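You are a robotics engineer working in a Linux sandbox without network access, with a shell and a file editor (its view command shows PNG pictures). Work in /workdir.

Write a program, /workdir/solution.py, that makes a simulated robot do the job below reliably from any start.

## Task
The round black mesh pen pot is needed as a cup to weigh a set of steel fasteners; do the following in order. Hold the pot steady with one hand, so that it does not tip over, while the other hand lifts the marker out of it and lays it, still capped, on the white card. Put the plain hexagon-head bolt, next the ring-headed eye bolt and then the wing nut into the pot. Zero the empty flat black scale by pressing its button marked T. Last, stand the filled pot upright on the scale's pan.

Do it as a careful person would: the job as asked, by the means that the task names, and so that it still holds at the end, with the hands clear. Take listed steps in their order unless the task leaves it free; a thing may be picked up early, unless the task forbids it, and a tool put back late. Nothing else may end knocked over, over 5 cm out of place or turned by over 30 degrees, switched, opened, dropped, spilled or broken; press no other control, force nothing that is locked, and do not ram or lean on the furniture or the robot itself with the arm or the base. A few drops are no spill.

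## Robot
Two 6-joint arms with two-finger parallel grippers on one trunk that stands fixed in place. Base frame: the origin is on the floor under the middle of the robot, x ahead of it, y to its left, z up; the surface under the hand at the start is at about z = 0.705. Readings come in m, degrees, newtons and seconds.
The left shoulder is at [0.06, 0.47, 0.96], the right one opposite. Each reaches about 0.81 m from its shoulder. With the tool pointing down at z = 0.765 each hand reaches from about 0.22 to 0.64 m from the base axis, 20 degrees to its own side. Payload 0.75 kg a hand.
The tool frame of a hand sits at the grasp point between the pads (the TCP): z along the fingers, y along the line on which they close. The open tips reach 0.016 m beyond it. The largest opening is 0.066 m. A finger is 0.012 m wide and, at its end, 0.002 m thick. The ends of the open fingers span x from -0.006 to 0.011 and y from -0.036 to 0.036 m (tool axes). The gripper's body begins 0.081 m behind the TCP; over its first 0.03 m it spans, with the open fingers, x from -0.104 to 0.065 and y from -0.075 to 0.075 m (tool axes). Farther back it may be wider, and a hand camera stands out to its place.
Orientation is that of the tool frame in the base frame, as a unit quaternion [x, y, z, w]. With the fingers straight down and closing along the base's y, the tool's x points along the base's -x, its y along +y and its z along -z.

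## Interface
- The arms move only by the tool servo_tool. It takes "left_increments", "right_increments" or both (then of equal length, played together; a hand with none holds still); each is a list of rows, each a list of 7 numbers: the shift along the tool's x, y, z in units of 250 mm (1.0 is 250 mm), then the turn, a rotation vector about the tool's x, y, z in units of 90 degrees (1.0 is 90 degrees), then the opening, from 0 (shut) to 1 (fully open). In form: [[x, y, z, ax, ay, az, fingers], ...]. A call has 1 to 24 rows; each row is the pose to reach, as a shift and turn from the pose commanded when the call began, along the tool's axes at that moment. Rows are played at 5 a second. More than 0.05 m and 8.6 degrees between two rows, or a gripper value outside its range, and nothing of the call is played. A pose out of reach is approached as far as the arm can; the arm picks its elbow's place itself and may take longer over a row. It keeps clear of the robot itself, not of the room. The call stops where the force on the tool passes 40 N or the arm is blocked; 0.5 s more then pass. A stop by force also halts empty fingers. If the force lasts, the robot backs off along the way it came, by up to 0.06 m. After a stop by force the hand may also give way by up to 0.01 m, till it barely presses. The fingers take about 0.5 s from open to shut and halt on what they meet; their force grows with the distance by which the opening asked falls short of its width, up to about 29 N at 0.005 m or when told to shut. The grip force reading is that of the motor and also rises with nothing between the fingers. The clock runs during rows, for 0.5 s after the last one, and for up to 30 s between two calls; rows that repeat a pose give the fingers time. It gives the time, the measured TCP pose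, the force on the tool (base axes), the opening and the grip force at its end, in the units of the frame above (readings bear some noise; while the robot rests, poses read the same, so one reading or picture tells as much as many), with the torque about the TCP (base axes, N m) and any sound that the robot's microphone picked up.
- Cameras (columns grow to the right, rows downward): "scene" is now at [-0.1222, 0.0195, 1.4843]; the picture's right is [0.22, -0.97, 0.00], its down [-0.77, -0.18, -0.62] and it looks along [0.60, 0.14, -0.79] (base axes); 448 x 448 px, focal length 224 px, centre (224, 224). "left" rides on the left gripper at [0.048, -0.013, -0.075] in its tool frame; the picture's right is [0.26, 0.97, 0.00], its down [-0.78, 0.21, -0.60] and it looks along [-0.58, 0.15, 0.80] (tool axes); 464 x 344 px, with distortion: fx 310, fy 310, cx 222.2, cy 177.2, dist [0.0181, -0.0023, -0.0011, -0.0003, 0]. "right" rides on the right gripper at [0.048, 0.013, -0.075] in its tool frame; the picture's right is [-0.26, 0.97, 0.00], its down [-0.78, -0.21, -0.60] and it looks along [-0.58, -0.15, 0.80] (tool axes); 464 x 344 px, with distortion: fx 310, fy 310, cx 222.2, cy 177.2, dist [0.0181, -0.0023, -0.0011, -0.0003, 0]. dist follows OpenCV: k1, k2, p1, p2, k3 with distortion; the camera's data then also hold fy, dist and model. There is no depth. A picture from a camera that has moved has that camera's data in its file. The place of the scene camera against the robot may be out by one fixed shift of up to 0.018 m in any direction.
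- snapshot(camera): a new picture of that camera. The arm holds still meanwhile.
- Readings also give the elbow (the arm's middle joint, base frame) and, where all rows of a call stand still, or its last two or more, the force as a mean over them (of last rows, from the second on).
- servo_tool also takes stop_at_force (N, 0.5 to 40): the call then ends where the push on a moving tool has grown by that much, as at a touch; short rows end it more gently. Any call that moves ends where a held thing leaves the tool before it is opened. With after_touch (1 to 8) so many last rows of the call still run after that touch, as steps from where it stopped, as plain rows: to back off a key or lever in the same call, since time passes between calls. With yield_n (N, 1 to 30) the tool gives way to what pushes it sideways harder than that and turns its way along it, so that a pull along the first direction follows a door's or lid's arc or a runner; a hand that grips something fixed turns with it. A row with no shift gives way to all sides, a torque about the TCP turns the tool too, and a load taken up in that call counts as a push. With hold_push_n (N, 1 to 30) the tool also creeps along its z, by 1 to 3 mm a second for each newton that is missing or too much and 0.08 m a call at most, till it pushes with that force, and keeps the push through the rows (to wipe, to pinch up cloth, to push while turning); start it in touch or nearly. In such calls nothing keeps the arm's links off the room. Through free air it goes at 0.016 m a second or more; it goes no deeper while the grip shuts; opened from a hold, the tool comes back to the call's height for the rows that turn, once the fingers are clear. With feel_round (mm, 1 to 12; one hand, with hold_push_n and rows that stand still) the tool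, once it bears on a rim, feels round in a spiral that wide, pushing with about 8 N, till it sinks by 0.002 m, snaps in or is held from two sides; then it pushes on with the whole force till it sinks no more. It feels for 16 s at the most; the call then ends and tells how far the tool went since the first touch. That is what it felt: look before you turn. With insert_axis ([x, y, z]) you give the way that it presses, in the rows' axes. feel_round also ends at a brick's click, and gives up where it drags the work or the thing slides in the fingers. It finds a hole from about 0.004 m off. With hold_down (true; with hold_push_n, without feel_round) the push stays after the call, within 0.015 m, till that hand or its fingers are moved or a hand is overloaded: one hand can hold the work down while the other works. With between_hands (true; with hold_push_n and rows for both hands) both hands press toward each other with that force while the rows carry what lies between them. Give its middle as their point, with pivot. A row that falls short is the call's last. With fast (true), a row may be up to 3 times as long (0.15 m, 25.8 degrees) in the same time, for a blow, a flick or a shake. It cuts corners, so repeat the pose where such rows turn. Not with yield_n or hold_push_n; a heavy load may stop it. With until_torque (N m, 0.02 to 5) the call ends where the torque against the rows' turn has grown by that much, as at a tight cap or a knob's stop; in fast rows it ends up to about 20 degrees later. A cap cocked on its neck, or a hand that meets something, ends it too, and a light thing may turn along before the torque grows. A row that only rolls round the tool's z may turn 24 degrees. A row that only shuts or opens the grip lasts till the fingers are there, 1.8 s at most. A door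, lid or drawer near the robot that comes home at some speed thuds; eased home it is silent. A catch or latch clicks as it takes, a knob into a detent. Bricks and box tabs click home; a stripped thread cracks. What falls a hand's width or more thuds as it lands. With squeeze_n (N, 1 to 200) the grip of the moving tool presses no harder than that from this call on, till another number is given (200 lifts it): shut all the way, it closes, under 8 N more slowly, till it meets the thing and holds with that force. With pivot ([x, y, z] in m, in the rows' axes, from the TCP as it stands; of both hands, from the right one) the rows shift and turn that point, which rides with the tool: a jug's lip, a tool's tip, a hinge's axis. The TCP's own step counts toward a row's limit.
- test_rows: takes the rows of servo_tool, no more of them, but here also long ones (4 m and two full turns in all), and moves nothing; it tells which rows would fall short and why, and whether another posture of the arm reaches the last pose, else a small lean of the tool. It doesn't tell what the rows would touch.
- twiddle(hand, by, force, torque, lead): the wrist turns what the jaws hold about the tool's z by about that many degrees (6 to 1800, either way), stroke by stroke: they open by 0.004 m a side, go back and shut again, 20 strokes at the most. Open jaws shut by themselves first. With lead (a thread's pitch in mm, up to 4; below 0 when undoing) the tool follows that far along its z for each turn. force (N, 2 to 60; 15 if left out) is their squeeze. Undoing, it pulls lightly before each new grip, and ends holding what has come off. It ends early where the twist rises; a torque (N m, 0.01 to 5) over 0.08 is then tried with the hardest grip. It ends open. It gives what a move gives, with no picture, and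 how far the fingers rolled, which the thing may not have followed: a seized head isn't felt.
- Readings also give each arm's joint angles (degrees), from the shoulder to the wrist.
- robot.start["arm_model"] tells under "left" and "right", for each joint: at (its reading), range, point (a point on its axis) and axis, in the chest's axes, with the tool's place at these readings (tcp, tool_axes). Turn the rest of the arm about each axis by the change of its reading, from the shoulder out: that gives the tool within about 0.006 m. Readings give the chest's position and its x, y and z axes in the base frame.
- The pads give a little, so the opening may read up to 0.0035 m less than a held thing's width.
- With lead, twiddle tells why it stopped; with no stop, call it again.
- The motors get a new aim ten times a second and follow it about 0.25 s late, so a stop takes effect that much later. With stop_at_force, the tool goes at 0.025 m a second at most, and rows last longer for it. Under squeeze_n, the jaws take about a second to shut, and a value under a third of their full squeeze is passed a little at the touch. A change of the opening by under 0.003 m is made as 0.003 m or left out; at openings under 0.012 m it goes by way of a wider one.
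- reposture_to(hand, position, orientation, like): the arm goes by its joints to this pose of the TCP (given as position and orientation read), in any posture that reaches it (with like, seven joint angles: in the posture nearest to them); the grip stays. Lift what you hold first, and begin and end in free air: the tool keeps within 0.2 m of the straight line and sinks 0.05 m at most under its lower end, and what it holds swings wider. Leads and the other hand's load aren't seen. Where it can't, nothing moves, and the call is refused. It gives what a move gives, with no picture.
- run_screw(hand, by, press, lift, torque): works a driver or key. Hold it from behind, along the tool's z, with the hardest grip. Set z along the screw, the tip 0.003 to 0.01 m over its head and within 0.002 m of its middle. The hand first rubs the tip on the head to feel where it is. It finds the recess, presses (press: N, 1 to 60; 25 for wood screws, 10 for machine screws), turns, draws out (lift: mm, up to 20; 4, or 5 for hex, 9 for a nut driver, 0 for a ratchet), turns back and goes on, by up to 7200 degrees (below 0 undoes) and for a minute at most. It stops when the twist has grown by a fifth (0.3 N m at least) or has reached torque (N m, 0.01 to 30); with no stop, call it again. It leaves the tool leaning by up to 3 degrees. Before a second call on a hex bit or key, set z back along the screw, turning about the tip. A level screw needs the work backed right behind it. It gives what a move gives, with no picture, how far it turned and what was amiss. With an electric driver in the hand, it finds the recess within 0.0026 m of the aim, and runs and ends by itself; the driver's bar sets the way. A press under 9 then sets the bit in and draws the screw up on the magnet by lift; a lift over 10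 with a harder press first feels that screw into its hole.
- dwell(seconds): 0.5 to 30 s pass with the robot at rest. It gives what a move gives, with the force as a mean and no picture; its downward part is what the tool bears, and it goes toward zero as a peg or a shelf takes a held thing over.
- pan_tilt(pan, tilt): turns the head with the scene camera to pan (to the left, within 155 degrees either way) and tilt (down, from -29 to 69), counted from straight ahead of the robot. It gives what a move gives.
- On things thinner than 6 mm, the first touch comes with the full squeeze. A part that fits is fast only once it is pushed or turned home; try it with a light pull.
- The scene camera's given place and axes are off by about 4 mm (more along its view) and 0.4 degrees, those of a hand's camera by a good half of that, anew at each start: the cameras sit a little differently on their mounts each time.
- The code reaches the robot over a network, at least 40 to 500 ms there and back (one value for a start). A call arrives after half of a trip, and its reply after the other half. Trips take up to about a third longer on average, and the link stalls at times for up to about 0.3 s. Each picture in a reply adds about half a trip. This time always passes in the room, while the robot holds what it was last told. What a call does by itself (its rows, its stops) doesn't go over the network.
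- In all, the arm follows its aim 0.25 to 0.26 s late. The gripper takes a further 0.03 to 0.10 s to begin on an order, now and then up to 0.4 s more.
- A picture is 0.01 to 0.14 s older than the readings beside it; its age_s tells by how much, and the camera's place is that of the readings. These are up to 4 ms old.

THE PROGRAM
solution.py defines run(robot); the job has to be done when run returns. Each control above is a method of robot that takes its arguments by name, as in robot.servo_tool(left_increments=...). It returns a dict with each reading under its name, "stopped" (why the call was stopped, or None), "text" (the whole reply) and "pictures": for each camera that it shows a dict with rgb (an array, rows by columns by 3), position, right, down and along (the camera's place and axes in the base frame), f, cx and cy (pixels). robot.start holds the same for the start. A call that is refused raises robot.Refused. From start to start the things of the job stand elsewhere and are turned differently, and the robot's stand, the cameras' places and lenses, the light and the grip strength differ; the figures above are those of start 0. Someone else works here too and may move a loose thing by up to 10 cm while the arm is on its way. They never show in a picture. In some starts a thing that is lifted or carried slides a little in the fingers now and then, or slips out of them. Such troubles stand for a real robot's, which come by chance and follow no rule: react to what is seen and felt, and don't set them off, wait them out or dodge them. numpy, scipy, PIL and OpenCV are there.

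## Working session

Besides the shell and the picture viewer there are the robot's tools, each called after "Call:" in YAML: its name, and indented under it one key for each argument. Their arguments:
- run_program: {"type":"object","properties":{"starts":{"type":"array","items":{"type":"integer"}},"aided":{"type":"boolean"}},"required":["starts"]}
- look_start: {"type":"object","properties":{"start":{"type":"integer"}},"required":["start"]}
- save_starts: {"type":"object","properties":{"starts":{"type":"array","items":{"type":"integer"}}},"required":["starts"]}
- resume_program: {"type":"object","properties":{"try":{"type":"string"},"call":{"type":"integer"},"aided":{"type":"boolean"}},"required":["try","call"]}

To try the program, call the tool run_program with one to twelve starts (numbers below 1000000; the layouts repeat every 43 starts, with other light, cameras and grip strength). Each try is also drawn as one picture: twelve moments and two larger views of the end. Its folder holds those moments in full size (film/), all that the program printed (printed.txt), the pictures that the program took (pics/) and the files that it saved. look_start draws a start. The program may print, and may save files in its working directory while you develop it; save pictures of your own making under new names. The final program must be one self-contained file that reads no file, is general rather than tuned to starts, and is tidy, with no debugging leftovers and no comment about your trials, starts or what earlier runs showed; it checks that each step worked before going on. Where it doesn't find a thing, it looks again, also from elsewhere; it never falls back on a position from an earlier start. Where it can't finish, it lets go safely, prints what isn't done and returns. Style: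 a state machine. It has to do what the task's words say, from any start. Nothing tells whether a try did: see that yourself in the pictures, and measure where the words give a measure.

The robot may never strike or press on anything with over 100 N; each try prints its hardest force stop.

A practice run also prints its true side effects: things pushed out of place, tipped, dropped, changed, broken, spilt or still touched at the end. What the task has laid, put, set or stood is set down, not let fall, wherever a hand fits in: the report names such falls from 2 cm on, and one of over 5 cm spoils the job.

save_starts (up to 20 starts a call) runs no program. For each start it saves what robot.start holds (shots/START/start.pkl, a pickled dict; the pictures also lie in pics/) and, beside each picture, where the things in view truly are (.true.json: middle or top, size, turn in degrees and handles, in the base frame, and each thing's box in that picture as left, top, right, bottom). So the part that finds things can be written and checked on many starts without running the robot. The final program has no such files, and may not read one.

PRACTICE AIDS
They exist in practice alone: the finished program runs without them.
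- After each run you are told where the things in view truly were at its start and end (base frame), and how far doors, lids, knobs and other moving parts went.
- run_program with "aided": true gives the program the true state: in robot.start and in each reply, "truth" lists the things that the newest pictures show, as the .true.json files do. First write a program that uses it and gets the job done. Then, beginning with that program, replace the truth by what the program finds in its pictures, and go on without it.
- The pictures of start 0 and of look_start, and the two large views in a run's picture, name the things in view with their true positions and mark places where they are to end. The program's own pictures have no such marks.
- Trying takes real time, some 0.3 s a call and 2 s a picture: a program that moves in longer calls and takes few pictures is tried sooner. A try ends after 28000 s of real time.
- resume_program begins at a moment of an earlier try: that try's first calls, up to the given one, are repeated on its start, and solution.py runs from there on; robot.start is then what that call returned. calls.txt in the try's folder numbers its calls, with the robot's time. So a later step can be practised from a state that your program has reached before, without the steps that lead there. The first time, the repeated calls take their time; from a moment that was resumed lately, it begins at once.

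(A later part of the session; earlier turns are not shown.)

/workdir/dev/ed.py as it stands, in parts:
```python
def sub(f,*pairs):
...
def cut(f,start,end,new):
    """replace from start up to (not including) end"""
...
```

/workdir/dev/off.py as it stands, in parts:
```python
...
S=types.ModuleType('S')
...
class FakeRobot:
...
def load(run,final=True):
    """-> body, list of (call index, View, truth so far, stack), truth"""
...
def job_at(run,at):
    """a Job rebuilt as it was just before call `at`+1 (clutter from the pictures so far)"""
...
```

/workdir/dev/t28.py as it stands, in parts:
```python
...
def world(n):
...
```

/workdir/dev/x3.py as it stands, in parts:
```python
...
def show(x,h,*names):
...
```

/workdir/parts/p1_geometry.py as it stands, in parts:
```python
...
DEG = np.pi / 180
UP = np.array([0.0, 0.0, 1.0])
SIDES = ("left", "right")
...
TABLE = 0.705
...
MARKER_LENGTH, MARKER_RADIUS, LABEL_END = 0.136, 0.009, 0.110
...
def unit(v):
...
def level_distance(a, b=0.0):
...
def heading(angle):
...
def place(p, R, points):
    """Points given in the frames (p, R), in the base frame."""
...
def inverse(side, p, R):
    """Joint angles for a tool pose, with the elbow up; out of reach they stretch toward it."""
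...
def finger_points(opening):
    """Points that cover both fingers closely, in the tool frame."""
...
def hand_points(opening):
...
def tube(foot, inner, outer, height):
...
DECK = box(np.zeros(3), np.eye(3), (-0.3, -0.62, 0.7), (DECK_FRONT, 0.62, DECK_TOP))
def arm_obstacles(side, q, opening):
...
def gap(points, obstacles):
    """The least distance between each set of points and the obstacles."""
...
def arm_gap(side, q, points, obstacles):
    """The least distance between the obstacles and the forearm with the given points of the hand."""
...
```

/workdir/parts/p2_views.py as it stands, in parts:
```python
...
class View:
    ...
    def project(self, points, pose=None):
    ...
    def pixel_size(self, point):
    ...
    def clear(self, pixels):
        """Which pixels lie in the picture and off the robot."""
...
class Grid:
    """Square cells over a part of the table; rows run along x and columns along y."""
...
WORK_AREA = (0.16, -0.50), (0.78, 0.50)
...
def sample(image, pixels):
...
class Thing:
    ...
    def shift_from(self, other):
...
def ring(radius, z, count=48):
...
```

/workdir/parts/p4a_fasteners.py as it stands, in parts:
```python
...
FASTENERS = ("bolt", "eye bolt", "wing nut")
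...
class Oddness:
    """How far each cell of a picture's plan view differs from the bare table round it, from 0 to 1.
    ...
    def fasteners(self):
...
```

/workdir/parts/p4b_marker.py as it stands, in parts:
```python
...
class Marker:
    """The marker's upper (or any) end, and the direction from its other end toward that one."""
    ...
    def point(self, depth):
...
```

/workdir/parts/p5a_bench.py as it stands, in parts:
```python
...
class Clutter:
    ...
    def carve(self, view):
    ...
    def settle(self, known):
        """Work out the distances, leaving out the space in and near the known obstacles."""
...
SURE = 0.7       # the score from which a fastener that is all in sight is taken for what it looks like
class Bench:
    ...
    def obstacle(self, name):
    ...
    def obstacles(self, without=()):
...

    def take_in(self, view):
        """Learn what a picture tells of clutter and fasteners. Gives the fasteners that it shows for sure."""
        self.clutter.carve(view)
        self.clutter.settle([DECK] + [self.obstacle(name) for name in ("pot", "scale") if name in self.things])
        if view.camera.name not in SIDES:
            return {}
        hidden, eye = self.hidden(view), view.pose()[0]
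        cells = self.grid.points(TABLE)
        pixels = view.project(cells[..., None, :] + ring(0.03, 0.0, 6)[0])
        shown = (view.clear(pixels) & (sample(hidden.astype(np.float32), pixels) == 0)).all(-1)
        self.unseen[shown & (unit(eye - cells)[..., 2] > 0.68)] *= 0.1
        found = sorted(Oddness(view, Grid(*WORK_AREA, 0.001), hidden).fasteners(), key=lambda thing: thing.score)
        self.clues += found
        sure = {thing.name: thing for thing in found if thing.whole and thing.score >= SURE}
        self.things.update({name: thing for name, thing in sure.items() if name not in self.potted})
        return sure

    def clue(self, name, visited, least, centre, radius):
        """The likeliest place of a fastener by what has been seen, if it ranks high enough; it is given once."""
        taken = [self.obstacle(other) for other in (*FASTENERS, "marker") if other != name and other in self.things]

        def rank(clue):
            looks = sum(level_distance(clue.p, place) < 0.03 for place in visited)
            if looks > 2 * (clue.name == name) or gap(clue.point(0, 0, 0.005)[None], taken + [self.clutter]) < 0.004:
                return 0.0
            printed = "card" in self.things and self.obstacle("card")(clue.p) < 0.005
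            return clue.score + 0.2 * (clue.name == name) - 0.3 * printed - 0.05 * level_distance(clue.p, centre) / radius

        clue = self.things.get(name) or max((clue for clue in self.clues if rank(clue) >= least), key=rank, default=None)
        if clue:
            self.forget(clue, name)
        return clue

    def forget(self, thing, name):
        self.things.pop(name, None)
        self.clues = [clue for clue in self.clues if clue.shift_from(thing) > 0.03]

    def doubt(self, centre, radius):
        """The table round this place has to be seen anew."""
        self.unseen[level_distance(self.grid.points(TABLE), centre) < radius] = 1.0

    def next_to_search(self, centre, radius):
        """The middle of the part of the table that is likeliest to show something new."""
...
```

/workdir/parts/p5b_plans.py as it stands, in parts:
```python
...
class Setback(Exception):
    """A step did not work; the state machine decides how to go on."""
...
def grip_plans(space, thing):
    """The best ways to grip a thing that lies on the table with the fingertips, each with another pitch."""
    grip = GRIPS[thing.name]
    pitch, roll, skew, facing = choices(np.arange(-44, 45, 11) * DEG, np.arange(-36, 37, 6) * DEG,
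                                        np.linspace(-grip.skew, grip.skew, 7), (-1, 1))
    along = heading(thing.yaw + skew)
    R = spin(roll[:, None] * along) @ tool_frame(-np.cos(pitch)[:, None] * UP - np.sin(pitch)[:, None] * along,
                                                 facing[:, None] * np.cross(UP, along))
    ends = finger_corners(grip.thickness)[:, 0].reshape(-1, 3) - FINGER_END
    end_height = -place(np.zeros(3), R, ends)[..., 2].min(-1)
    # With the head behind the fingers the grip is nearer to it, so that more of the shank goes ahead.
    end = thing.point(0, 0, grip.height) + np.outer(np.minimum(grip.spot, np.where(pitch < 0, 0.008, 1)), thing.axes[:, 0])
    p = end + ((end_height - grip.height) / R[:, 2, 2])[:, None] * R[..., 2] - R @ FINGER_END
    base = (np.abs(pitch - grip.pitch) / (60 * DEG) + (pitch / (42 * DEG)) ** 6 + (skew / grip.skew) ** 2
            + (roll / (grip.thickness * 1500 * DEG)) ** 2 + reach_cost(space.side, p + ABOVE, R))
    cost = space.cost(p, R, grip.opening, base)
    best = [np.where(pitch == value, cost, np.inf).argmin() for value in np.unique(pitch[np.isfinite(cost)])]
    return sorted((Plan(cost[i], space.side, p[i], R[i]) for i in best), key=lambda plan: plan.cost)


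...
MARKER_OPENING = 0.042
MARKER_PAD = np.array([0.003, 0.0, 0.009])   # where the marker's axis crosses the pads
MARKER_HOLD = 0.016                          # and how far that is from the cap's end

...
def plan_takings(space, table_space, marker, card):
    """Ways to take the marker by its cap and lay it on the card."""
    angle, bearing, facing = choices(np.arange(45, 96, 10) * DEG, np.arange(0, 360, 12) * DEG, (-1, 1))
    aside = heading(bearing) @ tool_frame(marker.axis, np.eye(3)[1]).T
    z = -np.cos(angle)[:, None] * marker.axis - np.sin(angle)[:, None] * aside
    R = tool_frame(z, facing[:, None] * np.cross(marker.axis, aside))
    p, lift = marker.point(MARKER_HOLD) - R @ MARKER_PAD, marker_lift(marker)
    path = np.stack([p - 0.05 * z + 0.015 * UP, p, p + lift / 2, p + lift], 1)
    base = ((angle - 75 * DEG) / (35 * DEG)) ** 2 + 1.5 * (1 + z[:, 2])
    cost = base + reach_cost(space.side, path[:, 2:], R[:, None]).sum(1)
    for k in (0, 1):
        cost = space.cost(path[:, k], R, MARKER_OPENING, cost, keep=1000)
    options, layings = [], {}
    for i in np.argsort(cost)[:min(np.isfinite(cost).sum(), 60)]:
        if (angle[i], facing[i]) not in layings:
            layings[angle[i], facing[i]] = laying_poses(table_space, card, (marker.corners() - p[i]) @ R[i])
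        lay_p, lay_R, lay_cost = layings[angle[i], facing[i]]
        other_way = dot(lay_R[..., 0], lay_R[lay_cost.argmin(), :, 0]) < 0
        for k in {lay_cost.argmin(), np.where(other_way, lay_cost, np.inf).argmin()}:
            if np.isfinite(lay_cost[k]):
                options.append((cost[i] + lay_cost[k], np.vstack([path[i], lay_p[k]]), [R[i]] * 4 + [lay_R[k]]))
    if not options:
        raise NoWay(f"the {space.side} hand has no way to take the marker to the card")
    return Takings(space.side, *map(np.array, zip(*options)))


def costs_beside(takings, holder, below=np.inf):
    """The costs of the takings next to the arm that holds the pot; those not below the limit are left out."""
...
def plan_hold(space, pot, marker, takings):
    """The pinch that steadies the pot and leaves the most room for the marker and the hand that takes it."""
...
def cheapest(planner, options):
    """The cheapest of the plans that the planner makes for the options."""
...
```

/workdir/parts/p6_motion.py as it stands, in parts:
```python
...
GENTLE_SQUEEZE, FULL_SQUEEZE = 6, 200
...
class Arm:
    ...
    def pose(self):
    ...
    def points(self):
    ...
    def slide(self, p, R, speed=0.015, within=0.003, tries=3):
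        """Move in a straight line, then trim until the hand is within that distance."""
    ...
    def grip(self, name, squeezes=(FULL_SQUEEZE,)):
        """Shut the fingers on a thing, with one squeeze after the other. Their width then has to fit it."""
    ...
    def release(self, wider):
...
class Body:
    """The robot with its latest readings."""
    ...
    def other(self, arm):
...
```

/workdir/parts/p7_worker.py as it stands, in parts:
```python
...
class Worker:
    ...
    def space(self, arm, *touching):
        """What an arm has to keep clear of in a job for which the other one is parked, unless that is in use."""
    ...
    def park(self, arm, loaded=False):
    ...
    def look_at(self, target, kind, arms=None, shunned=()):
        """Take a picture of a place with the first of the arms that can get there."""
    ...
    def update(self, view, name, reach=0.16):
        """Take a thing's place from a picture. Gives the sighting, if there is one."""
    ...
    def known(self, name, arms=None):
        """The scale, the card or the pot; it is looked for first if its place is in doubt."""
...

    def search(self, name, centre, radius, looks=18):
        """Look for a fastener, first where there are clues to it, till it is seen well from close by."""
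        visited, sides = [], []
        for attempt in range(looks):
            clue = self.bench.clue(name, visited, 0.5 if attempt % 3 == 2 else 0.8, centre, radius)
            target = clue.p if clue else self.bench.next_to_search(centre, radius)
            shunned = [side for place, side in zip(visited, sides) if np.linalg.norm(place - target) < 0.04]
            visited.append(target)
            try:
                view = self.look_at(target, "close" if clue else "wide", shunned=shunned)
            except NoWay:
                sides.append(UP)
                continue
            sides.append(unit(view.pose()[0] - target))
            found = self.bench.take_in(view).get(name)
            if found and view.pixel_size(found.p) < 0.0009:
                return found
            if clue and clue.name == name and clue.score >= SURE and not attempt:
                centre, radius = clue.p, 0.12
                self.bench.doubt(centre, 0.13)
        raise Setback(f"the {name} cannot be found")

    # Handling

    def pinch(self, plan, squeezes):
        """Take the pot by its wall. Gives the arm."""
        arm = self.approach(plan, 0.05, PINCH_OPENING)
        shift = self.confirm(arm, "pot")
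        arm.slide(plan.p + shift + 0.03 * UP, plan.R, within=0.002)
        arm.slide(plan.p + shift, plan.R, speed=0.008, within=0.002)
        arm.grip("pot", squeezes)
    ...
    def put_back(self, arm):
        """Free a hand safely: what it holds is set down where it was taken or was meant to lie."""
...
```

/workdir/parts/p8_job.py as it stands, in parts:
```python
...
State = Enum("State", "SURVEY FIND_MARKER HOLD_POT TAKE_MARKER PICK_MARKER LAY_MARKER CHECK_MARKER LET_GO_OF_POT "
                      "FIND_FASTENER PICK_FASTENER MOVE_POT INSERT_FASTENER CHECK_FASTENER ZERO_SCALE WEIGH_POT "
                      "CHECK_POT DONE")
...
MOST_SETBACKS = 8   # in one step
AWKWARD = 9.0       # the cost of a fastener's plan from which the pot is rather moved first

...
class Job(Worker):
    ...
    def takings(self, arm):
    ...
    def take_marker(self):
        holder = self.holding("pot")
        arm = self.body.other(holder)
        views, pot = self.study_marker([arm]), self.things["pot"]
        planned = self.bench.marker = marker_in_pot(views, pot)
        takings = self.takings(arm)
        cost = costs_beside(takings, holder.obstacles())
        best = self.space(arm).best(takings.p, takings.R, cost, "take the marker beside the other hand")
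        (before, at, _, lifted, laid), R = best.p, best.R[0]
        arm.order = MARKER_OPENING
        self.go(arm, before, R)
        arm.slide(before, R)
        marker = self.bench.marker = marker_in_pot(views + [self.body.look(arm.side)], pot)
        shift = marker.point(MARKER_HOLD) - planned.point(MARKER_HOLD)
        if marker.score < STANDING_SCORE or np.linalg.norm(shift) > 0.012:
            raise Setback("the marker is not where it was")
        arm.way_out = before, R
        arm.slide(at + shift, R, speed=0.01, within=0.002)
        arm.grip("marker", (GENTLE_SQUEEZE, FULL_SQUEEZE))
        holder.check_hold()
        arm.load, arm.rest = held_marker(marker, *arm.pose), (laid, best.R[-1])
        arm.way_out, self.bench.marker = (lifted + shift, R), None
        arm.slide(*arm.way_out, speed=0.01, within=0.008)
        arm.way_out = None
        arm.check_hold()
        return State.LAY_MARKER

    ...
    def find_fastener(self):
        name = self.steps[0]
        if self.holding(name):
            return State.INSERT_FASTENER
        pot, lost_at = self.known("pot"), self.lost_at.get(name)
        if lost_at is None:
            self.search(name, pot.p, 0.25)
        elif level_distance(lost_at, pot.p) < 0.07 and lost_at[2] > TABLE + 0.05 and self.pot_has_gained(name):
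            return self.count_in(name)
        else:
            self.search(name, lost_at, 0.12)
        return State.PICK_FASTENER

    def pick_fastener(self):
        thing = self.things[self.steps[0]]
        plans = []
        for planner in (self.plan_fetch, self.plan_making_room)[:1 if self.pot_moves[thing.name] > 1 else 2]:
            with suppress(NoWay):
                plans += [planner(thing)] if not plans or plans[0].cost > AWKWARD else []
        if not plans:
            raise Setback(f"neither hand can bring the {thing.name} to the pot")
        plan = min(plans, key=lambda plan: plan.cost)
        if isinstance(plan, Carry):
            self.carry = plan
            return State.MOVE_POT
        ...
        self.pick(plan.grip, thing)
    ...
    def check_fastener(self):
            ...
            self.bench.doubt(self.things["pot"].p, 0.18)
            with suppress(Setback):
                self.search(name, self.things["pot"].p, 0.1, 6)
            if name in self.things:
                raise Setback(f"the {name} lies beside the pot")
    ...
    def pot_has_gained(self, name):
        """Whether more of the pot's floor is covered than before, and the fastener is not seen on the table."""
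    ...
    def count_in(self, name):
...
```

```bash
cd /workdir/dev; cat > e14.py <<'E'
from ed import *
cut('p5a','''    def take_in(self, view):''','''    def forget(self''','''    def take_in(self, view):
        """Learn what a picture tells of clutter and fasteners. Gives the fasteners that it seems to show."""
        self.clutter.carve(view)
        self.clutter.settle([DECK] + [self.obstacle(name) for name in ("pot", "scale") if name in self.things])
        if view.camera.name not in SIDES:
            return []
        hidden, eye = self.hidden(view), view.pose()[0]
        cells = self.grid.points(TABLE)
        pixels = view.project(cells[..., None, :] + ring(0.03, 0.0, 6)[0])
        shown = (view.clear(pixels) & (sample(hidden.astype(np.float32), pixels) == 0)).all(-1)
        self.unseen[shown & (unit(eye - cells)[..., 2] > 0.68)] *= 0.1
        found = sorted(Oddness(view, Grid(*WORK_AREA, 0.001), hidden).fasteners(), key=lambda thing: thing.score)
        self.clues += found
        found = [thing for thing in found if thing.score >= SURE and thing.name not in self.potted]
        self.things.update({thing.name: thing for thing in found if thing.whole})
        return found

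    def taken(self, clue, name):
        """Whether something other than the named fastener is known to lie in the place of a clue."""
        others = [self.obstacle(other) for other in (*FASTENERS, "marker") if other != name and other in self.things]
        return gap(clue.point(0, 0, 0.005)[None], others + [self.clutter]) < 0.004

    def on_card(self, clue):
        return "card" in self.things and self.obstacle("card")(clue.p) < 0.005

    def clue(self, name, visited, least, centre, radius):
        """The likeliest place of a fastener by what has been seen, if it ranks high enough; it is given once."""
        def rank(clue):
            looks = sum(level_distance(clue.p, place) < 0.03 for place in visited)
            if looks > 2 * (clue.name == name) or self.taken(clue, name):
                return 0.0
            return (clue.score + 0.2 * (clue.name == name) - 0.3 * self.on_card(clue)
                    - 0.05 * level_distance(clue.p, centre) / radius)

        ranking = [clue for clue in self.clues if rank(clue) >= least]
        clue = self.things.get(name) or max(ranking, key=rank, default=None)
        if clue:
            self.forget(clue, name)
        return clue

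    def agreed_place(self, glimpses):
        """Where a fastener that is never all in sight lies, if three or more glimpses of it agree."""
        glimpses = [glimpse for glimpse in glimpses if not self.taken(glimpse, glimpse.name) and not self.on_card(glimpse)]
        groups = [[other for other in glimpses if other.shift_from(glimpse) < 0.01] for glimpse in glimpses]
        group = max(groups, key=len, default=[])
        return max(group, key=lambda glimpse: glimpse.score) if len(group) >= 3 else None

''')
cut('p7','''    def search(self, name''','''    # Handling''','''    def search(self, name, centre, radius, looks=18):
        """Look for a fastener, first where there are clues to it, till it is seen well from close by.

        Gives that sighting or None, and the poorer glimpses of it on the way.
        """
        visited, sides, glimpses = [], [], []
        for attempt in range(looks):
            clue = self.bench.clue(name, visited, 0.5 if attempt % 3 == 2 else 0.8, centre, radius)
            target = clue.p if clue else self.bench.next_to_search(centre, radius)
            shunned = [side for place, side in zip(visited, sides) if np.linalg.norm(place - target) < 0.04]
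            visited.append(target)
            try:
                view = self.look_at(target, "close" if clue else "wide", shunned=shunned)
            except NoWay:
                sides.append(UP)
                continue
            sides.append(unit(view.pose()[0] - target))
            shown = [thing for thing in self.bench.take_in(view) if thing.name == name]
            if (found := self.things.get(name)) in shown and view.pixel_size(found.p) < 0.0009:
                return found, glimpses
            glimpses += shown
            if clue and clue.name == name and clue.score >= SURE and not attempt:
                centre, radius = clue.p, 0.12
                self.bench.doubt(centre, 0.13)
        return None, glimpses

''')
cut('p8','''        pot, lost_at = self.known("pot"), self.lost_at.get(name)''','''    def pick_fastener''','''        pot, lost_at = self.known("pot"), self.lost_at.get(name)
        over_pot = lost_at is not None and level_distance(lost_at, pot.p) < 0.07 and lost_at[2] > TABLE + 0.05
        if over_pot and self.pot_has_gained(name):
            return self.count_in(name)
        found, glimpses = self.search(name, pot.p, 0.25) if lost_at is None else self.search(name, lost_at, 0.12)
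        if not (found := found or self.bench.agreed_place(glimpses)):
            raise Setback(f"the {name} cannot be found")
        self.things[name] = found
        return State.PICK_FASTENER

''')
sub('p8',('''            with suppress(Setback):
                self.search(name, self.things["pot"].p, 0.1, 6)
''','''            self.search(name, self.things["pot"].p, 0.1, 6)
'''))
sub('p5b',('np.arange(-44, 45, 11) * DEG','np.arange(-55, 56, 11) * DEG'))
E
python3 e14.py; grep -n "take_in" ../parts/*; python3 t33.py; python3 lg.py 015_start41 | head -8; cat ../runs/015_start41/printed.txt
```

```text
../parts/p5a_bench.py:84:    def take_in(self, view):
../parts/p7_worker.py:110:                self.bench.take_in(view)
../parts/p7_worker.py:176:            self.bench.take_in(view)
../parts/p7_worker.py:197:            shown = [thing for thing in self.bench.take_in(view) if thing.name == name]
../parts/p8_job.py:108:            self.bench.take_in(view)
../parts/p8_job.py:223:        self.bench.take_in(view)
{'scale': (array([0.419, 0.28 , 0.705]), 0), 'pot': (array([0.447, 0.051, 0.705]), 0), 'card': (array([0.254, 0.106, 0.705]), 57), 'eye bolt': (array([ 0.483, -0.048,  0.705]), 62), 'wing nut': (array([0.591, 0.125, 0.705]), 108), 'marker': (array([0.249, 0.099, 0.705]), 57)}
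bolt 0.2 0.003 10 [1.8, 2.7, 3.6, 4.8, 5.6] 4.5 right z=[-0.545  0.174 -0.82 ]
bolt 0.2 -0.1 170 [10.9] 17.2 right z=[-0.695 -0.15  -0.704]
bolt 0.19 -0.1 90 [] there is nothing to choose from
bolt 0.2 -0.1 90 [14.9, 15.1] 17.9 right z=[-0.699 -0.225 -0.678]
eye bolt 0.21 -0.1 0 [0.3, 1.0, 1.8, 3.8, 5.0] 3.0 right z=[-0.545  0.    -0.839]
eye bolt 0.21 -0.1 180 [3.2, 4.6, 12.8] 9.9 right z=[-0.695  0.    -0.719]
eye bolt 0.195 -0.1 80 [16.2, 16.8] 18.8 right z=[-0.671 -0.148 -0.726]
wing nut 0.195 -0.1 0 [6.0, 10.9] 10.4 right z=[-0.695 -0.075 -0.715]
wing nut 0.195 -0.1 90 [] there is nothing to choose from
wing nut 0.21 -0.1 45 [2.6, 3.2, 4.4, 5.5, 8.3] 6.7 right z=[-0.571  0.027 -0.82 ]
wing nut 0.19 -0.25 0 [] there is nothing to choose from
bolt 0.19 -0.3 90 [] there is nothing to choose from
bolt 0.2 -0.3 180 [11.0] 17.2 right z=[-0.695 -0.15  -0.704]
survey 1 - 42 pics [4, 6, 8, 11, 14, 17, 19, 22, 26, 30, 33, 36, 38, 40, 42]  
hold_pot 43 - 54 pics [50]  
take_marker 55 - 66 pics [56, 58, 61] [(66, 'stopped in row 8 (right hand): the force on the to')] 
carefully 67 - 69 pics []  
lay_marker 70 - 86 pics [72]  
check_marker 87 - 88 pics [88]  
let_go_of_pot 89 - 91 pics []  
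find_fastener 92 - 97 pics [93, 97]  
TAKE_MARKER: the right arm has stopped: stopped in row 8 (right hand): the force on the tool passed its limit at 40 N (the readings are from after the stop); the commanded pose is now the measured one
The job is done.
calls 226 pics 43 cpu 42 moves 0
```

```bash
cd /workdir/dev; python3 - <<'E'
from ed import *
sub('p5b',('np.arange(-55, 56, 11) * DEG','np.arange(-44, 45, 11) * DEG'))
E
python3 lg.py 015_start41 59 73; python3 - <<'E'
from off import *
L=pickle.load(open('/workdir/runs/015_start41/log.pkl','rb'))
for i in range(61,70):
    r=L[i][2];print(i,r['right_joint angles'],r['right_ft_force'],r['left_joint angles'],r['left_ft_force'],r['left_position'],r['left_width'])
print(L[66][2]['text'][:900])
for i in (61,72,88):
    print(i,[(t['name'],t.get('centre'),t.get('tilt')) for t in L[i][2].get('truth',[]) if t['name'] in('pen pot','marker')])
E
python3 pics.py 015_start41 4 0.7 56 58 61 72
```

```text
59 route/go/take_marker r 10 [ 0.4169 -0.0086  0.855 ] F [4.0, 4.3, 4.4] w 0.042 
60 take_marker r 4 [ 0.4111 -0.0096  0.8395] F [5.2, 2.9, 4.4] w 0.042 
61 snapshot {'camera': 'right'} 
62 take_marker r 8 [0.4181 0.0345 0.8137] F [-11.1, -12.1, 8.8] w 0.042 
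63 take_marker r 3 [0.422  0.0378 0.8165] F [-9.1, -10.9, 8.8] w 0.042 
64 grip/take_marker r 4 [0.4216 0.0388 0.8145] F [-2.4, -4.2, 3.8] w 0.0232 
65 grip/take_marker r 4 [0.4214 0.039  0.8145] F [-8.5, -6.4, 7.3] w 0.0224 
66 take_marker r 17 [0.4132 0.0298 0.8223] F [-9.1, -8.9, 6.4] w 0.0322 stopped in row 8 (right hand): the force on the tool passed its limit at 40 N (the readings are from after the stop); the commanded pose is now the measured one
67 recover/carefully l 4 [0.4789 0.0279 0.8045] F [1.4, -2.2, 0.4] w 0.0046 
68 recover/carefully r 4 [0.4134 0.0306 0.8239] F [-6.7, -6.5, 6.8] w 0.0189 
69 rise/recover/carefully r 11 [0.3851 0.0338 0.9295] F [11.7, 11.9, -9.8] w 0.0189 
70 route/go/approach r 20 [0.283  0.047  0.8109] F [-7.7, -14.2, 4.5] w 0.0189 
71 approach/lay_marker r 5 [0.2797 0.0467 0.7704] F [-9.1, -17.0, 4.9] w 0.0189 
72 snapshot {'camera': 'right'} lay_marker
73 lower/set_down/lay_marker r 6 [0.2813 0.0502 0.7391] F [-2.2, -6.5, 5.7] w 0.0189 Traceback (most recent call last):
  File "<stdin>", line 4, in <module>
KeyError: 'right_joint angles'
```

View /workdir/dev/s.png

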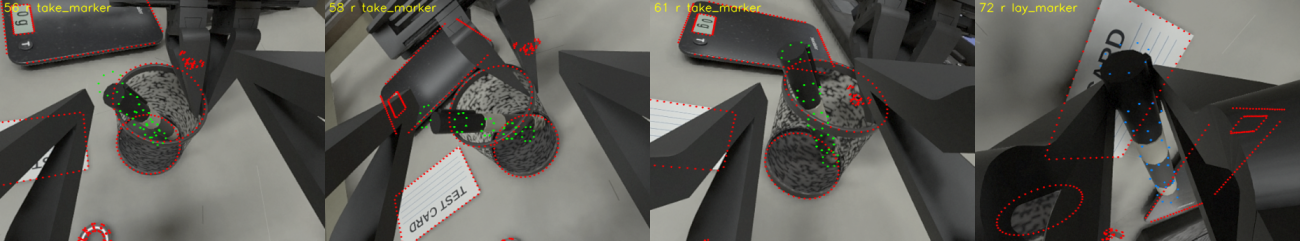

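```bash
cd /workdir/dev; python3 - <<'E'
from off import *
L=pickle.load(open('/workdir/runs/015_start41/log.pkl','rb'))
for i in range(60,71):
    r=L[i][2]
    if 'right_position' in r:print(i,r['right_position'],r['right_ft_force'],r['right_moment'],r['left_ft_force'],r['left_position'],r['left_width'])
    print('    ',[(t['name'],{k:v for k,v in t.items() if k not in('name','box','size')}) for t in r.get('truth',[]) if t['name'] in('pen pot','marker','marker cap')])
print(L[66][2]['text'][:900])
x=L[62][3];print(x['marker'],x['things']['pot'])
j=job_at('015_start41',65)
for s,a in j.arms.items():print(s,a.pose[0],a.pose[1].T,a.q/S.DEG)
a=j.arms['right'];o=j.arms['left'];pot=j.things['pot']
print('gap to other',S.arm_gap('right',a.q,S.hand_points(.022),o.obstacles()),'fingers to pot',S.gap(S.place(*a.pose,S.finger_points(.022)),[S.tube(pot.p,.036,.04,.098)]))
print(np.array(L[66][1]['right_increments'])[:,:3]*.25@a.pose[1].T)
E
ls ../runs/015_start41/ ../runs/015_start41/film
```

```text
60 [0.4111, -0.0096, 0.8395] [5.2, 2.9, 4.4] [-0.4, 0.05, -0.05] [1.3, 0.4, 6.0] [0.487, 0.0363, 0.8039] 0.0047
     [('pen pot', {'centre': [0.452, 0.048, 0.754], 'yaw': -88.0, 'tilt': 0, 'foot_top_z': [0.705, 0.803]}), ('marker', {'centre': [0.449, 0.048, 0.765], 'yaw': -162.0, 'tilt': 32, 'foot_top_z': [0.707, 0.823]}), ('marker cap', {'centre': [0.423, 0.047, 0.81], 'yaw': -162.0, 'tilt': 32, 'foot_top_z': [0.784, 0.835]})]
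     [('pen pot', {'centre': [0.452, 0.048, 0.754], 'yaw': -88.0, 'tilt': 0, 'foot_top_z': [0.705, 0.803]}), ('marker', {'centre': [0.449, 0.048, 0.765], 'yaw': -162.0, 'tilt': 32, 'foot_top_z': [0.707, 0.823]}), ('marker cap', {'centre': [0.423, 0.047, 0.81], 'yaw': -162.0, 'tilt': 32, 'foot_top_z': [0.784, 0.835]})]
62 [0.4181, 0.0345, 0.8137] [-11.1, -12.1, 8.8] [0.28, -0.13, 0.23] [-0.7, 0.7, 5.8] [0.487, 0.0362, 0.8039] 0.0047
     [('pen pot', {'centre': [0.452, 0.048, 0.754], 'yaw': -88.0, 'tilt': 0, 'foot_top_z': [0.705, 0.803]}), ('marker', {'centre': [0.449, 0.048, 0.765], 'yaw': -162.0, 'tilt': 32, 'foot_top_z': [0.707, 0.823]}), ('marker cap', {'centre': [0.423, 0.047, 0.81], 'yaw': -162.0, 'tilt': 32, 'foot_top_z': [0.784, 0.835]})]
63 [0.422, 0.0378, 0.8165] [-9.1, -10.9, 8.8] [0.19, -0.12, 0.25] [0.1, 0.8, 5.1] [0.487, 0.0362, 0.8039] 0.0047
     [('pen pot', {'centre': [0.452, 0.048, 0.754], 'yaw': -88.0, 'tilt': 0, 'foot_top_z': [0.705, 0.803]}), ('marker', {'centre': [0.449, 0.048, 0.765], 'yaw': -162.0, 'tilt': 32, 'foot_top_z': [0.707, 0.823]}), ('marker cap', {'centre': [0.423, 0.047, 0.81], 'yaw': -162.0, 'tilt': 32, 'foot_top_z': [0.784, 0.835]})]
64 [0.4216, 0.0388, 0.8145] [-2.4, -4.2, 3.8] [-0.07, -0.03, 0.11] [-0.7, 1.2, 5.9] [0.4874, 0.0364, 0.8039] 0.0047
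     [('pen pot', {'centre': [0.452, 0.048, 0.754], 'yaw': -88.0, 'tilt': 0, 'foot_top_z': [0.705, 0.803]}), ('marker', {'centre': [0.449, 0.048, 0.765], 'yaw': -161.0, 'tilt': 32, 'foot_top_z': [0.707, 0.823]}), ('marker cap', {'centre': [0.423, 0.047, 0.81], 'yaw': -161.0, 'tilt': 31, 'foot_top_z': [0.784, 0.835]})]
65 [0.4214, 0.039, 0.8145] [-8.5, -6.4, 7.3] [-0.19, 0.12, -0.15] [-0.7, 1.6, 5.3] [0.4874, 0.0364, 0.8039] 0.0047
     [('pen pot', {'centre': [0.452, 0.048, 0.754], 'yaw': -88.0, 'tilt': 0, 'foot_top_z': [0.705, 0.803]}), ('marker', {'centre': [0.449, 0.048, 0.765], 'yaw': -160.0, 'tilt': 32, 'foot_top_z': [0.707, 0.823]}), ('marker cap', {'centre': [0.423, 0.048, 0.81], 'yaw': -160.0, 'tilt': 32, 'foot_top_z': [0.784, 0.835]})]
66 [0.4132, 0.0298, 0.8223] [-9.1, -8.9, 6.4] [-0.2, 0.14, -0.18] [-2.4, 0.3, 1.1] [0.4787, 0.0278, 0.8044] 0.0047
     [('pen pot', {'centre': [0.441, 0.038, 0.756], 'yaw': -88.0, 'tilt': 3, 'foot_top_z': [0.704, 0.807]}), ('marker', {'centre': [0.439, 0.038, 0.767], 'yaw': -157.0, 'tilt': 29, 'foot_top_z': [0.708, 0.826]}), ('marker cap', {'centre': [0.415, 0.039, 0.813], 'yaw': -157.0, 'tilt': 29, 'foot_top_z': [0.787, 0.838]})]
67 [0.4132, 0.0301, 0.8228] [-7.9, -6.9, 7.0] [-0.39, 0.03, -0.08] [1.4, -2.2, 0.4] [0.4789, 0.0279, 0.8045] 0.0046
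     [('pen pot', {'centre': [0.442, 0.039, 0.756], 'yaw': -88.0, 'tilt': 3, 'foot_top_z': [0.704, 0.807]}), ('marker', {'centre': [0.44, 0.039, 0.767], 'yaw': -157.0, 'tilt': 29, 'foot_top_z': [0.708, 0.826]}), ('marker cap', {'centre': [0.415, 0.039, 0.812], 'yaw': -157.0, 'tilt': 29, 'foot_top_z': [0.787, 0.838]})]
68 [0.4134, 0.0306, 0.8239] [-6.7, -6.5, 6.8] [-0.38, 0.02, -0.08] [2.0, -1.9, 0.9] [0.479, 0.028, 0.8045] 0.0046
     [('pen pot', {'centre': [0.442, 0.039, 0.756], 'yaw': -88.0, 'tilt': 2, 'foot_top_z': [0.704, 0.807]}), ('marker', {'centre': [0.44, 0.039, 0.768], 'yaw': -157.0, 'tilt': 29, 'foot_top_z': [0.709, 0.827]}), ('marker cap', {'centre': [0.416, 0.039, 0.814], 'yaw': -157.0, 'tilt': 29, 'foot_top_z': [0.788, 0.839]})]
69 [0.3851, 0.0338, 0.9295] [11.7, 11.9, -9.8] [0.16, -0.09, 0.2] [1.5, -1.4, 1.0] [0.4791, 0.0281, 0.8045] 0.0046
     [('pen pot', {'centre': [0.442, 0.039, 0.756], 'yaw': -88.0, 'tilt': 2, 'foot_top_z': [0.704, 0.807]}), ('marker', {'centre': [0.414, 0.045, 0.876], 'yaw': -157.0, 'tilt': 31, 'foot_top_z': [0.818, 0.934]}), ('marker cap', {'centre': [0.388, 0.043, 0.92], 'yaw': -157.0, 'tilt': 31, 'foot_top_z': [0.895, 0.946]})]
70 [0.283, 0.047, 0.8109] [-7.7, -14.2, 4.5] [0.01, 0.06, 0.0] [0.8, -0.9, 1.2] [0.4791, 0.0281, 0.8044] 0.0046
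     [('pen pot', {'centre': [0.442, 0.039, 0.755], 'yaw': -88.0, 'tilt': 2, 'foot_top_z': [0.704, 0.807]}), ('marker', {'centre': [0.325, 0.089, 0.802], 'yaw': -51.0, 'tilt': 89, 'foot_top_z': [0.791, 0.812]}), ('marker cap', {'centre': [0.285, 0.058, 0.802], 'yaw': -51.0, 'tilt': 89, 'foot_top_z': [0.793, 0.812]})]
clock: 180.0
left_position: [0.4787, 0.0278, 0.8044]
left_orientation: [0.716, 0.602, -0.27, 0.226]
left_ft_force: [-2.4, 0.3, 1.1]
left_moment: [0.01, 0.17, 0.01]
left_width: 0.0047
left_gripper_force: 12.7
left_joint angles: [35.3, 52.8, 0.0, 64.8, 48.1, 53.2, -91.4]
left_elbow: [0.2841, 0.3108, 1.0938]
right_position: [0.4132, 0.0298, 0.8223]
right_orientation: [0.486, 0.605, 0.569, -0.271]
right_ft_force: [-9.1, -8.9, 6.4]
right_moment: [-0.2, 0.14, -0.18]
right_width: 0.0322
right_gripper_force: 0.0
right_joint angles: [45.1, 49.4, 0.0, 96.0, 138.0, 50.0, -3.0]
right_elbow: [0.2479, -0.281, 1.1099]
right joints allow a turn about the tool's z of: [170.0, -170.0]
chest position: [-0.0001, 0.0, 0.96]
chest axes: [[1.0, 0.0, 0.0], [0.0, 1.0, 0.0], [0.0, 0.0, 1.0]]
head pan, tilt: [0.1, 50.0]
stops so far: 1, the hardest at 40 N
stopped in row 8 (right hand): the force on the tool passe
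(array([0.41 , 0.051, 0.829]), array([-0.504, -0.009,  0.864]), np.float64(0.2808686718549593)) (array([0.449, 0.053, 0.705]), 0.0, 1.0)
left [0.484 0.045 0.801] [[ 0.158  0.746 -0.647]
 [ 0.979 -0.203  0.006]
 [-0.127 -0.634 -0.763]] [-33.543  52.611  65.502 -47.03   54.88   94.025]
right [0.416 0.044 0.812] [[-0.456  0.248  0.855]
 [ 0.865 -0.1    0.491]
 [ 0.207  0.964 -0.169]] [ 45.597  53.505  91.235 137.939  51.757  -6.793]
gap to other 0.02085913807704176 fingers to pot -0.0008031091529729084
[[-0.001  0.001  0.011]
 [-0.002  0.002  0.02 ]
 [-0.003  0.003  0.029]
 [-0.006  0.003  0.038]
 [-0.009  0.003  0.047]
 [-0.013  0.003  0.057]
 [-0.016  0.002  0.065]
 [-0.019  0.002  0.074]
 [-0.023  0.002  0.084]
 [-0.026  0.002  0.092]
 [-0.03   0.002  0.101]
 [-0.033  0.002  0.11 ]
 [-0.037  0.001  0.119]
 [-0.04   0.001  0.127]
 [-0.043  0.001  0.136]
 [-0.043  0.001  0.136]
 [-0.043  0.001  0.136]]
../runs/015_start41/:
calls.txt
film
film.png
log.pkl
pics
printed.txt
solution.py

../runs/015_start41/film:
00_0s.png
01_23s.png
02_56s.png
03_84s.png
04_109s.png
05_152s.png
06_191s.png
07_241s.png
08_298s.png
09_363s.png
10_426s.png
11_499s.png
```

```bash
cd /workdir/dev; cat > t36.py <<'E'
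from off import *
for d in sorted(glob.glob('/workdir/runs/01[1-5]_*')):
    L=pickle.load(open(d+'/log.pkl','rb'));b=S.Body(FakeRobot(L[0][2]))
    for c,v in b.cameras.items():v.errors,v.calibrated=L[-1][3]['errors'][c]
    for i,(n,k,r,x) in enumerate(L):
        b.readings.update(r)
        if x and x['stack'][-1]=='take_marker' and 'grip' in x['stack'] and k.get('squeeze_n')==200:
            s='left' if 'left_increments' in k else 'right';a=b.arms[s];pot=x['things']['pot'][0];top,ax,_=x['marker']
            y=a.pose[1][:,1];side=S.unit(np.cross(ax,S.UP))
            print(d[-11:],'w %.1f'%(a.width*1e3),'gap %.1f'%(1e3*S.gap(S.place(*a.pose,S.finger_points(.018)),[S.tube(pot,.036,.04,.098)])),'closing off side %.0f'%np.degrees(np.arccos(abs(y@side))),'tilt %.0f'%np.degrees(np.arccos(ax[2])),'top %.0f'%(1e3*(top[2]-.803)),'then',[round(l[2][s+'_width']*1e3,1) for l in L[i+1:i+3] if s+'_width' in l[2]])
E
python3 t36.py; cat t28.py
```

```text
/011_start2 w 19.1 gap 0.5 closing off side 66 tilt 29 top 28 then [19.1, 19.1]
011_start27 w 17.0 gap 10.3 closing off side 47 tilt 23 top 34 then [17.0, 17.0]
011_start28 w 16.6 gap 10.2 closing off side 21 tilt 24 top 33 then [16.6, 16.6]
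/011_start9 w 16.7 gap 4.4 closing off side 31 tilt 27 top 30 then [16.7, 16.7]
012_start45 w 19.2 gap 0.3 closing off side 90 tilt 29 top 28 then [19.5, 19.2]
012_start48 w 16.6 gap 1.4 closing off side 83 tilt 30 top 27 then [16.6, 16.6]
012_start49 w 19.4 gap 1.8 closing off side 83 tilt 27 top 30 then [19.4, 19.4]
012_start52 w 20.9 gap 0.8 closing off side 87 tilt 29 top 28 then [19.4, 19.4]
012_start54 w 17.0 gap 6.8 closing off side 19 tilt 27 top 30 then [17.0, 17.0]
012_start55 w 16.8 gap 1.7 closing off side 78 tilt 29 top 28 then [16.8, 16.8]
012_start58 w 19.6 gap 1.7 closing off side 90 tilt 29 top 28 then [19.3, 19.3]
012_start70 w 19.5 gap 1.8 closing off side 83 tilt 29 top 28 then [19.4, 19.4]
013_start11 w 19.2 gap 2.3 closing off side 60 tilt 29 top 28 then [19.2, 19.2]
013_start15 w 14.4 gap 2.0 closing off side 86 tilt 30 top 27 then [14.4, 14.4]
013_start18 w 16.7 gap 5.8 closing off side 36 tilt 26 top 32 then [16.7, 16.7]
013_start21 w 16.8 gap 4.9 closing off side 65 tilt 28 top 29 then [16.8, 16.8]
/013_start5 w 19.5 gap 1.7 closing off side 85 tilt 29 top 28 then [19.4, 19.4]
013_start52 w 16.7 gap 6.3 closing off side 51 tilt 23 top 34 then [16.7, 16.7]
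013_start54 w 17.0 gap 7.4 closing off side 55 tilt 27 top 31 then [16.6, 16.6]
/013_start6 w 18.8 gap 9.2 closing off side 73 tilt 24 top 33 then [18.8, 18.8]
014_start25 w 16.5 gap 13.6 closing off side 55 tilt 18 top 39 then [16.5, 16.5]
014_start31 w 19.3 gap 2.1 closing off side 87 tilt 28 top 29 then [19.1, 19.1]
014_start33 w 22.1 gap 0.1 closing off side 76 tilt 30 top 26 then [19.3, 19.3]
014_start41 w 19.6 gap 1.0 closing off side 84 tilt 30 top 27 then [19.4, 19.4]
015_start16 w 19.9 gap 6.1 closing off side 79 tilt 26 top 31 then [19.1, 19.1]
015_start22 w 16.6 gap 7.9 closing off side 51 tilt 24 top 33 then [16.6, 16.6]
015_start24 w 21.5 gap -0.3 closing off side 88 tilt 29 top 28 then [19.3, 19.3]
015_start25 w 19.4 gap 4.3 closing off side 86 tilt 28 top 29 then [19.4, 19.4]
015_start31 w 21.4 gap 0.8 closing off side 87 tilt 28 top 30 then [19.6, 19.6]
015_start33 w 19.3 gap 5.8 closing off side 84 tilt 25 top 32 then [19.3, 19.3]
015_start34 w 19.2 gap 8.2 closing off side 89 tilt 24 top 34 then [19.2, 19.2]
015_start35 w 16.6 gap 7.8 closing off side 57 tilt 25 top 33 then [16.6, 16.6]
015_start36 w 16.6 gap 6.3 closing off side 40 tilt 25 top 32 then [16.6, 16.6]
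015_start37 w 18.9 gap 0.1 closing off side 82 tilt 30 top 27 then [18.9, 18.9]
015_start38 w 21.1 gap 1.2 closing off side 87 tilt 27 top 30 then [16.6, 16.6]
015_start41 w 22.4 gap -1.0 closing off side 83 tilt 30 top 26 then [32.2, 22.2]
"""offline hold+take plans on all true layouts"""
from off import *
def world(n):
    b,V,T=start_views(n);r=FakeRobot(b.readings);r.Refused=KeyError;j=S.Job(r);B=j.bench
    for k in NAMES:
        if NAMES[k] in T:B.things[k]=true_thing(k,T)
    a=B.things['scale'].yaw+np.pi;u=S.unit(np.r_[np.cos(a)*.407,np.sin(a)*.407,.9135]);pot=B.things['pot']
    B.marker=S.Marker(pot.p+[np.cos(a)*.04,np.sin(a)*.04,.1316],u,1)
    sc=B.things['scale'];clut=[S.box(pot.p,sc.axes,(0.01,-.42,0),(.25,-.19,.1)),S.box(pot.p,sc.axes,(.12,.18,0),(.41,.55,.035))]
    B.clutter=lambda P:np.min([c(P) for c in clut],0)
    return j
if __name__=='__main__':
  o=[]
  for n in range(43):
    j=world(n)
    try:
        plan=S.cheapest(lambda arm:S.plan_hold(j.space(arm,'pot'),j.things['pot'],j.bench.marker,j.takings(j.body.other(arm))),j.arms.values())
        o.append('%d:%s%.0f'%(n,plan.side[0],plan.cost))
    except S.Setback as e:o.append('%d:NONE'%n)
  print(' '.join(o))
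```

```bash
cd /workdir/dev; cat > t37.py <<'E'
from t28 import *
def run(tilt,off):
  o=[];G=[]
  for n in range(43):
    j=world(n);pot=j.things['pot'];a=j.things['scale'].yaw+np.pi+off*S.DEG;t=tilt*S.DEG
    u=np.r_[np.cos(a)*np.sin(t),np.sin(a)*np.sin(t),np.cos(t)];rim=pot.p+.026*S.heading(a)+.098*S.UP;foot=rim-u*.091/u[2]
    j.bench.marker=m=S.Marker(foot+.136*u,u,1)
    try:
        plan=S.cheapest(lambda arm:S.plan_hold(j.space(arm,'pot'),pot,m,j.takings(j.body.other(arm))),j.arms.values())
        arm=j.body.other(j.arms[plan.side]);tk=j.takings(arm);c=S.costs_beside(tk,S.arm_obstacles(plan.side,S.inverse(plan.side,plan.p,plan.R),.01));i=c.argmin()
        G.append(1e3*S.gap(S.place(tk.p[i,1],tk.R[i,1],S.finger_points(.018)),[S.tube(pot.p,.036,.04,.098)]))
        o.append('%s%.0f'%(plan.side[0],plan.cost))
    except S.Setback as e:o.append('NONE')
  print(tilt,off,' '.join(o),'gaps',np.percentile(G,[0,25,50]),flush=True)
for a in sys.argv[1:]:run(*map(float,a.split(',')))
E
python3 t37.py 30,0 &
sleep 2; python3 - <<'E'
from ed import *
sub('p5b',('MARKER_HOLD = 0.016  ','MARKER_HOLD = 0.013  '),('''    for k in (0, 1):
        cost = space.cost(path[:, k], R, MARKER_OPENING, cost, keep=1000)
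''','''    for k, opening in ((0, MARKER_OPENING), (1, MARKER_OPENING), (1, 2 * MARKER_RADIUS)):
        cost = space.cost(path[:, k], R, opening, cost, keep=1000)
'''))
E
python3 t37.py 30,0; wait; python3 t37.py 30,60 30,-60 & python3 t37.py 30,180 24,0; wait
```

```text
30.0 0.0 l11 l10 r14 l10 l11 r11 l13 l12 l11 r10 l12 l12 r12 l11 l11 l13 l13 l11 r13 l11 l11 l17 l12 r10 r10 l11 l11 l12 l11 l12 r10 l15 l10 r12 r10 l16 l15 r11 l14 l11 l10 r18 l11 gaps [0.032 0.692 0.692]
30.0 0.0 l13 l10 r16 l11 l10 r13 l16 l13 l13 r13 l12 l12 r15 l12 l10 l16 l16 l11 r16 l13 l11 l20 l15 r13 r13 l13 l11 l14 l10 l14 r13 l18 l10 r16 r13 l18 l15 r14 l16 l14 l10 r21 l11 gaps [3.501 3.627 4.997]
30.0 60.0 l10 l12 l13 l11 l11 l9 l9 l13 l10 l11 l13 l13 NONE l12 l12 l11 l10 l11 l22 l12 l12 l20 l14 NONE l15 l10 l12 l11 l11 l10 l8 l18 l12 l15 l16 l16 l15 l13 l13 l11 l11 l31 l12 gaps [3.253 5.069 5.293]
30.0 -60.0 r17 l16 r15 l15 l15 r16 r21 l17 r17 r15 l16 l16 r19 r16 l16 r18 r20 l15 r19 l16 r16 r17 r18 r15 r12 r19 l16 r17 l15 r17 r14 r18 l15 r13 r14 r16 l17 r14 r21 r13 l15 r19 l16 gaps [3.521 3.754 4.364]
30.0 180.0 r16 r13 l17 r14 r13 r15 r22 r20 r15 l14 NONE r16 NONE r14 r16 r21 l14 r18 r17 r19 r16 r17 r16 r15 NONE r19 r18 r18 r25 r18 r14 r18 r14 r13 r15 r13 r22 l16 r18 r14 NONE r18 r14 gaps [3.04  3.915 3.932]
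24.0 0.0 l7 l5 r10 l5 l4 r8 l10 l6 l7 r8 l6 l6 r10 l5 l5 l9 l10 l5 r12 l5 l5 l14 l8 r8 r7 l7 l5 l8 l4 l8 r7 l13 l4 r10 r9 l10 l9 r9 l11 l8 l4 r16 l5 gaps [10.391 11.109 11.109]
```

```bash
cd /workdir/dev; python3 - <<'E'
from ed import *
sub('p5b',('''    for k, opening in ((0, MARKER_OPENING), (1, MARKER_OPENING), (1, 2 * MARKER_RADIUS)):
        cost = space.cost(path[:, k], R, opening, cost, keep=1000)
''','''    for k in (0, 1):
        cost = space.cost(path[:, k], R, MARKER_OPENING, cost, keep=1000)
    cost = space.cost(p, R, 2 * MARKER_RADIUS, cost, room=0.014, keep=1000)
'''))
sub('p8',('''        takings = self.takings(arm)
        cost = costs_beside(takings, holder.obstacles())
        best = self.space(arm).best(takings.p, takings.R, cost, "take the marker beside the other hand")
''','''        try:
            takings = self.takings(arm)
            cost = costs_beside(takings, holder.obstacles())
            best = self.space(arm).best(takings.p, takings.R, cost, "take the marker beside the other hand")
        except NoWay:
            self.park(arm)
            self.put_back(holder)
            raise
'''),('''        arm.slide(at + shift, R, speed=0.01, within=0.002)
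        arm.grip("marker", (GENTLE_SQUEEZE, FULL_SQUEEZE))
''','''        for higher in (0.0, 0.004):
            arm.slide(at + shift + higher * marker.axis, R, speed=0.01, within=0.002)
            arm.grip("marker", (GENTLE_SQUEEZE, FULL_SQUEEZE))
            if higher or arm.width < CAP_WITH_RIM:
                break
            arm.release(MARKER_OPENING - arm.width)
'''),('''AWKWARD = 9.0 ''','''CAP_WITH_RIM = 0.0204   # the opening from which the fingers have caught the pot's rim along with the cap
AWKWARD = 9.0 '''))
E
for r in 24 36; do python3 lg.py 015_start$r | tail -12 | cut -c1-200; done
```

```text
check_fastener 142 - 143 pics [143]  
find_fastener 144 - 145 pics [145]  
pick_fastener 146 - 163 pics [151]  
carefully 164 - 165 pics []  
find_fastener 166 - 167 pics [167]  
pick_fastener 168 - 183 pics [170]  
insert_fastener 184 - 196 pics [187, 193]  
check_fastener 197 - 211 pics [198, 200, 202, 204, 206, 208, 211]  
zero_scale 212 - 230 pics [214, 215, 217, 221]  [(228, 'heard: click')]
weigh_pot 231 - 258 pics [233, 237, 238, 249, 250]  
check_pot 259 - 262 pics [262]  
leave 263 - 263 pics []  
check_fastener 154 - 157 pics [157]  
find_fastener 158 - 159 pics [159]  
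pick_fastener 160 - 174 pics [162]  
carefully 175 - 175 pics []  
find_fastener 176 - 177 pics [177]  
pick_fastener 178 - 193 pics [180]  
insert_fastener 194 - 206 pics [198, 204]  
check_fastener 207 - 208 pics [208]  
zero_scale 209 - 222 pics [210, 213, 214]  [(220, 'heard: click')]
weigh_pot 223 - 251 pics [224, 228, 240]  
check_pot 252 - 253 pics [253]  
leave 254 - 255 pics []  
```

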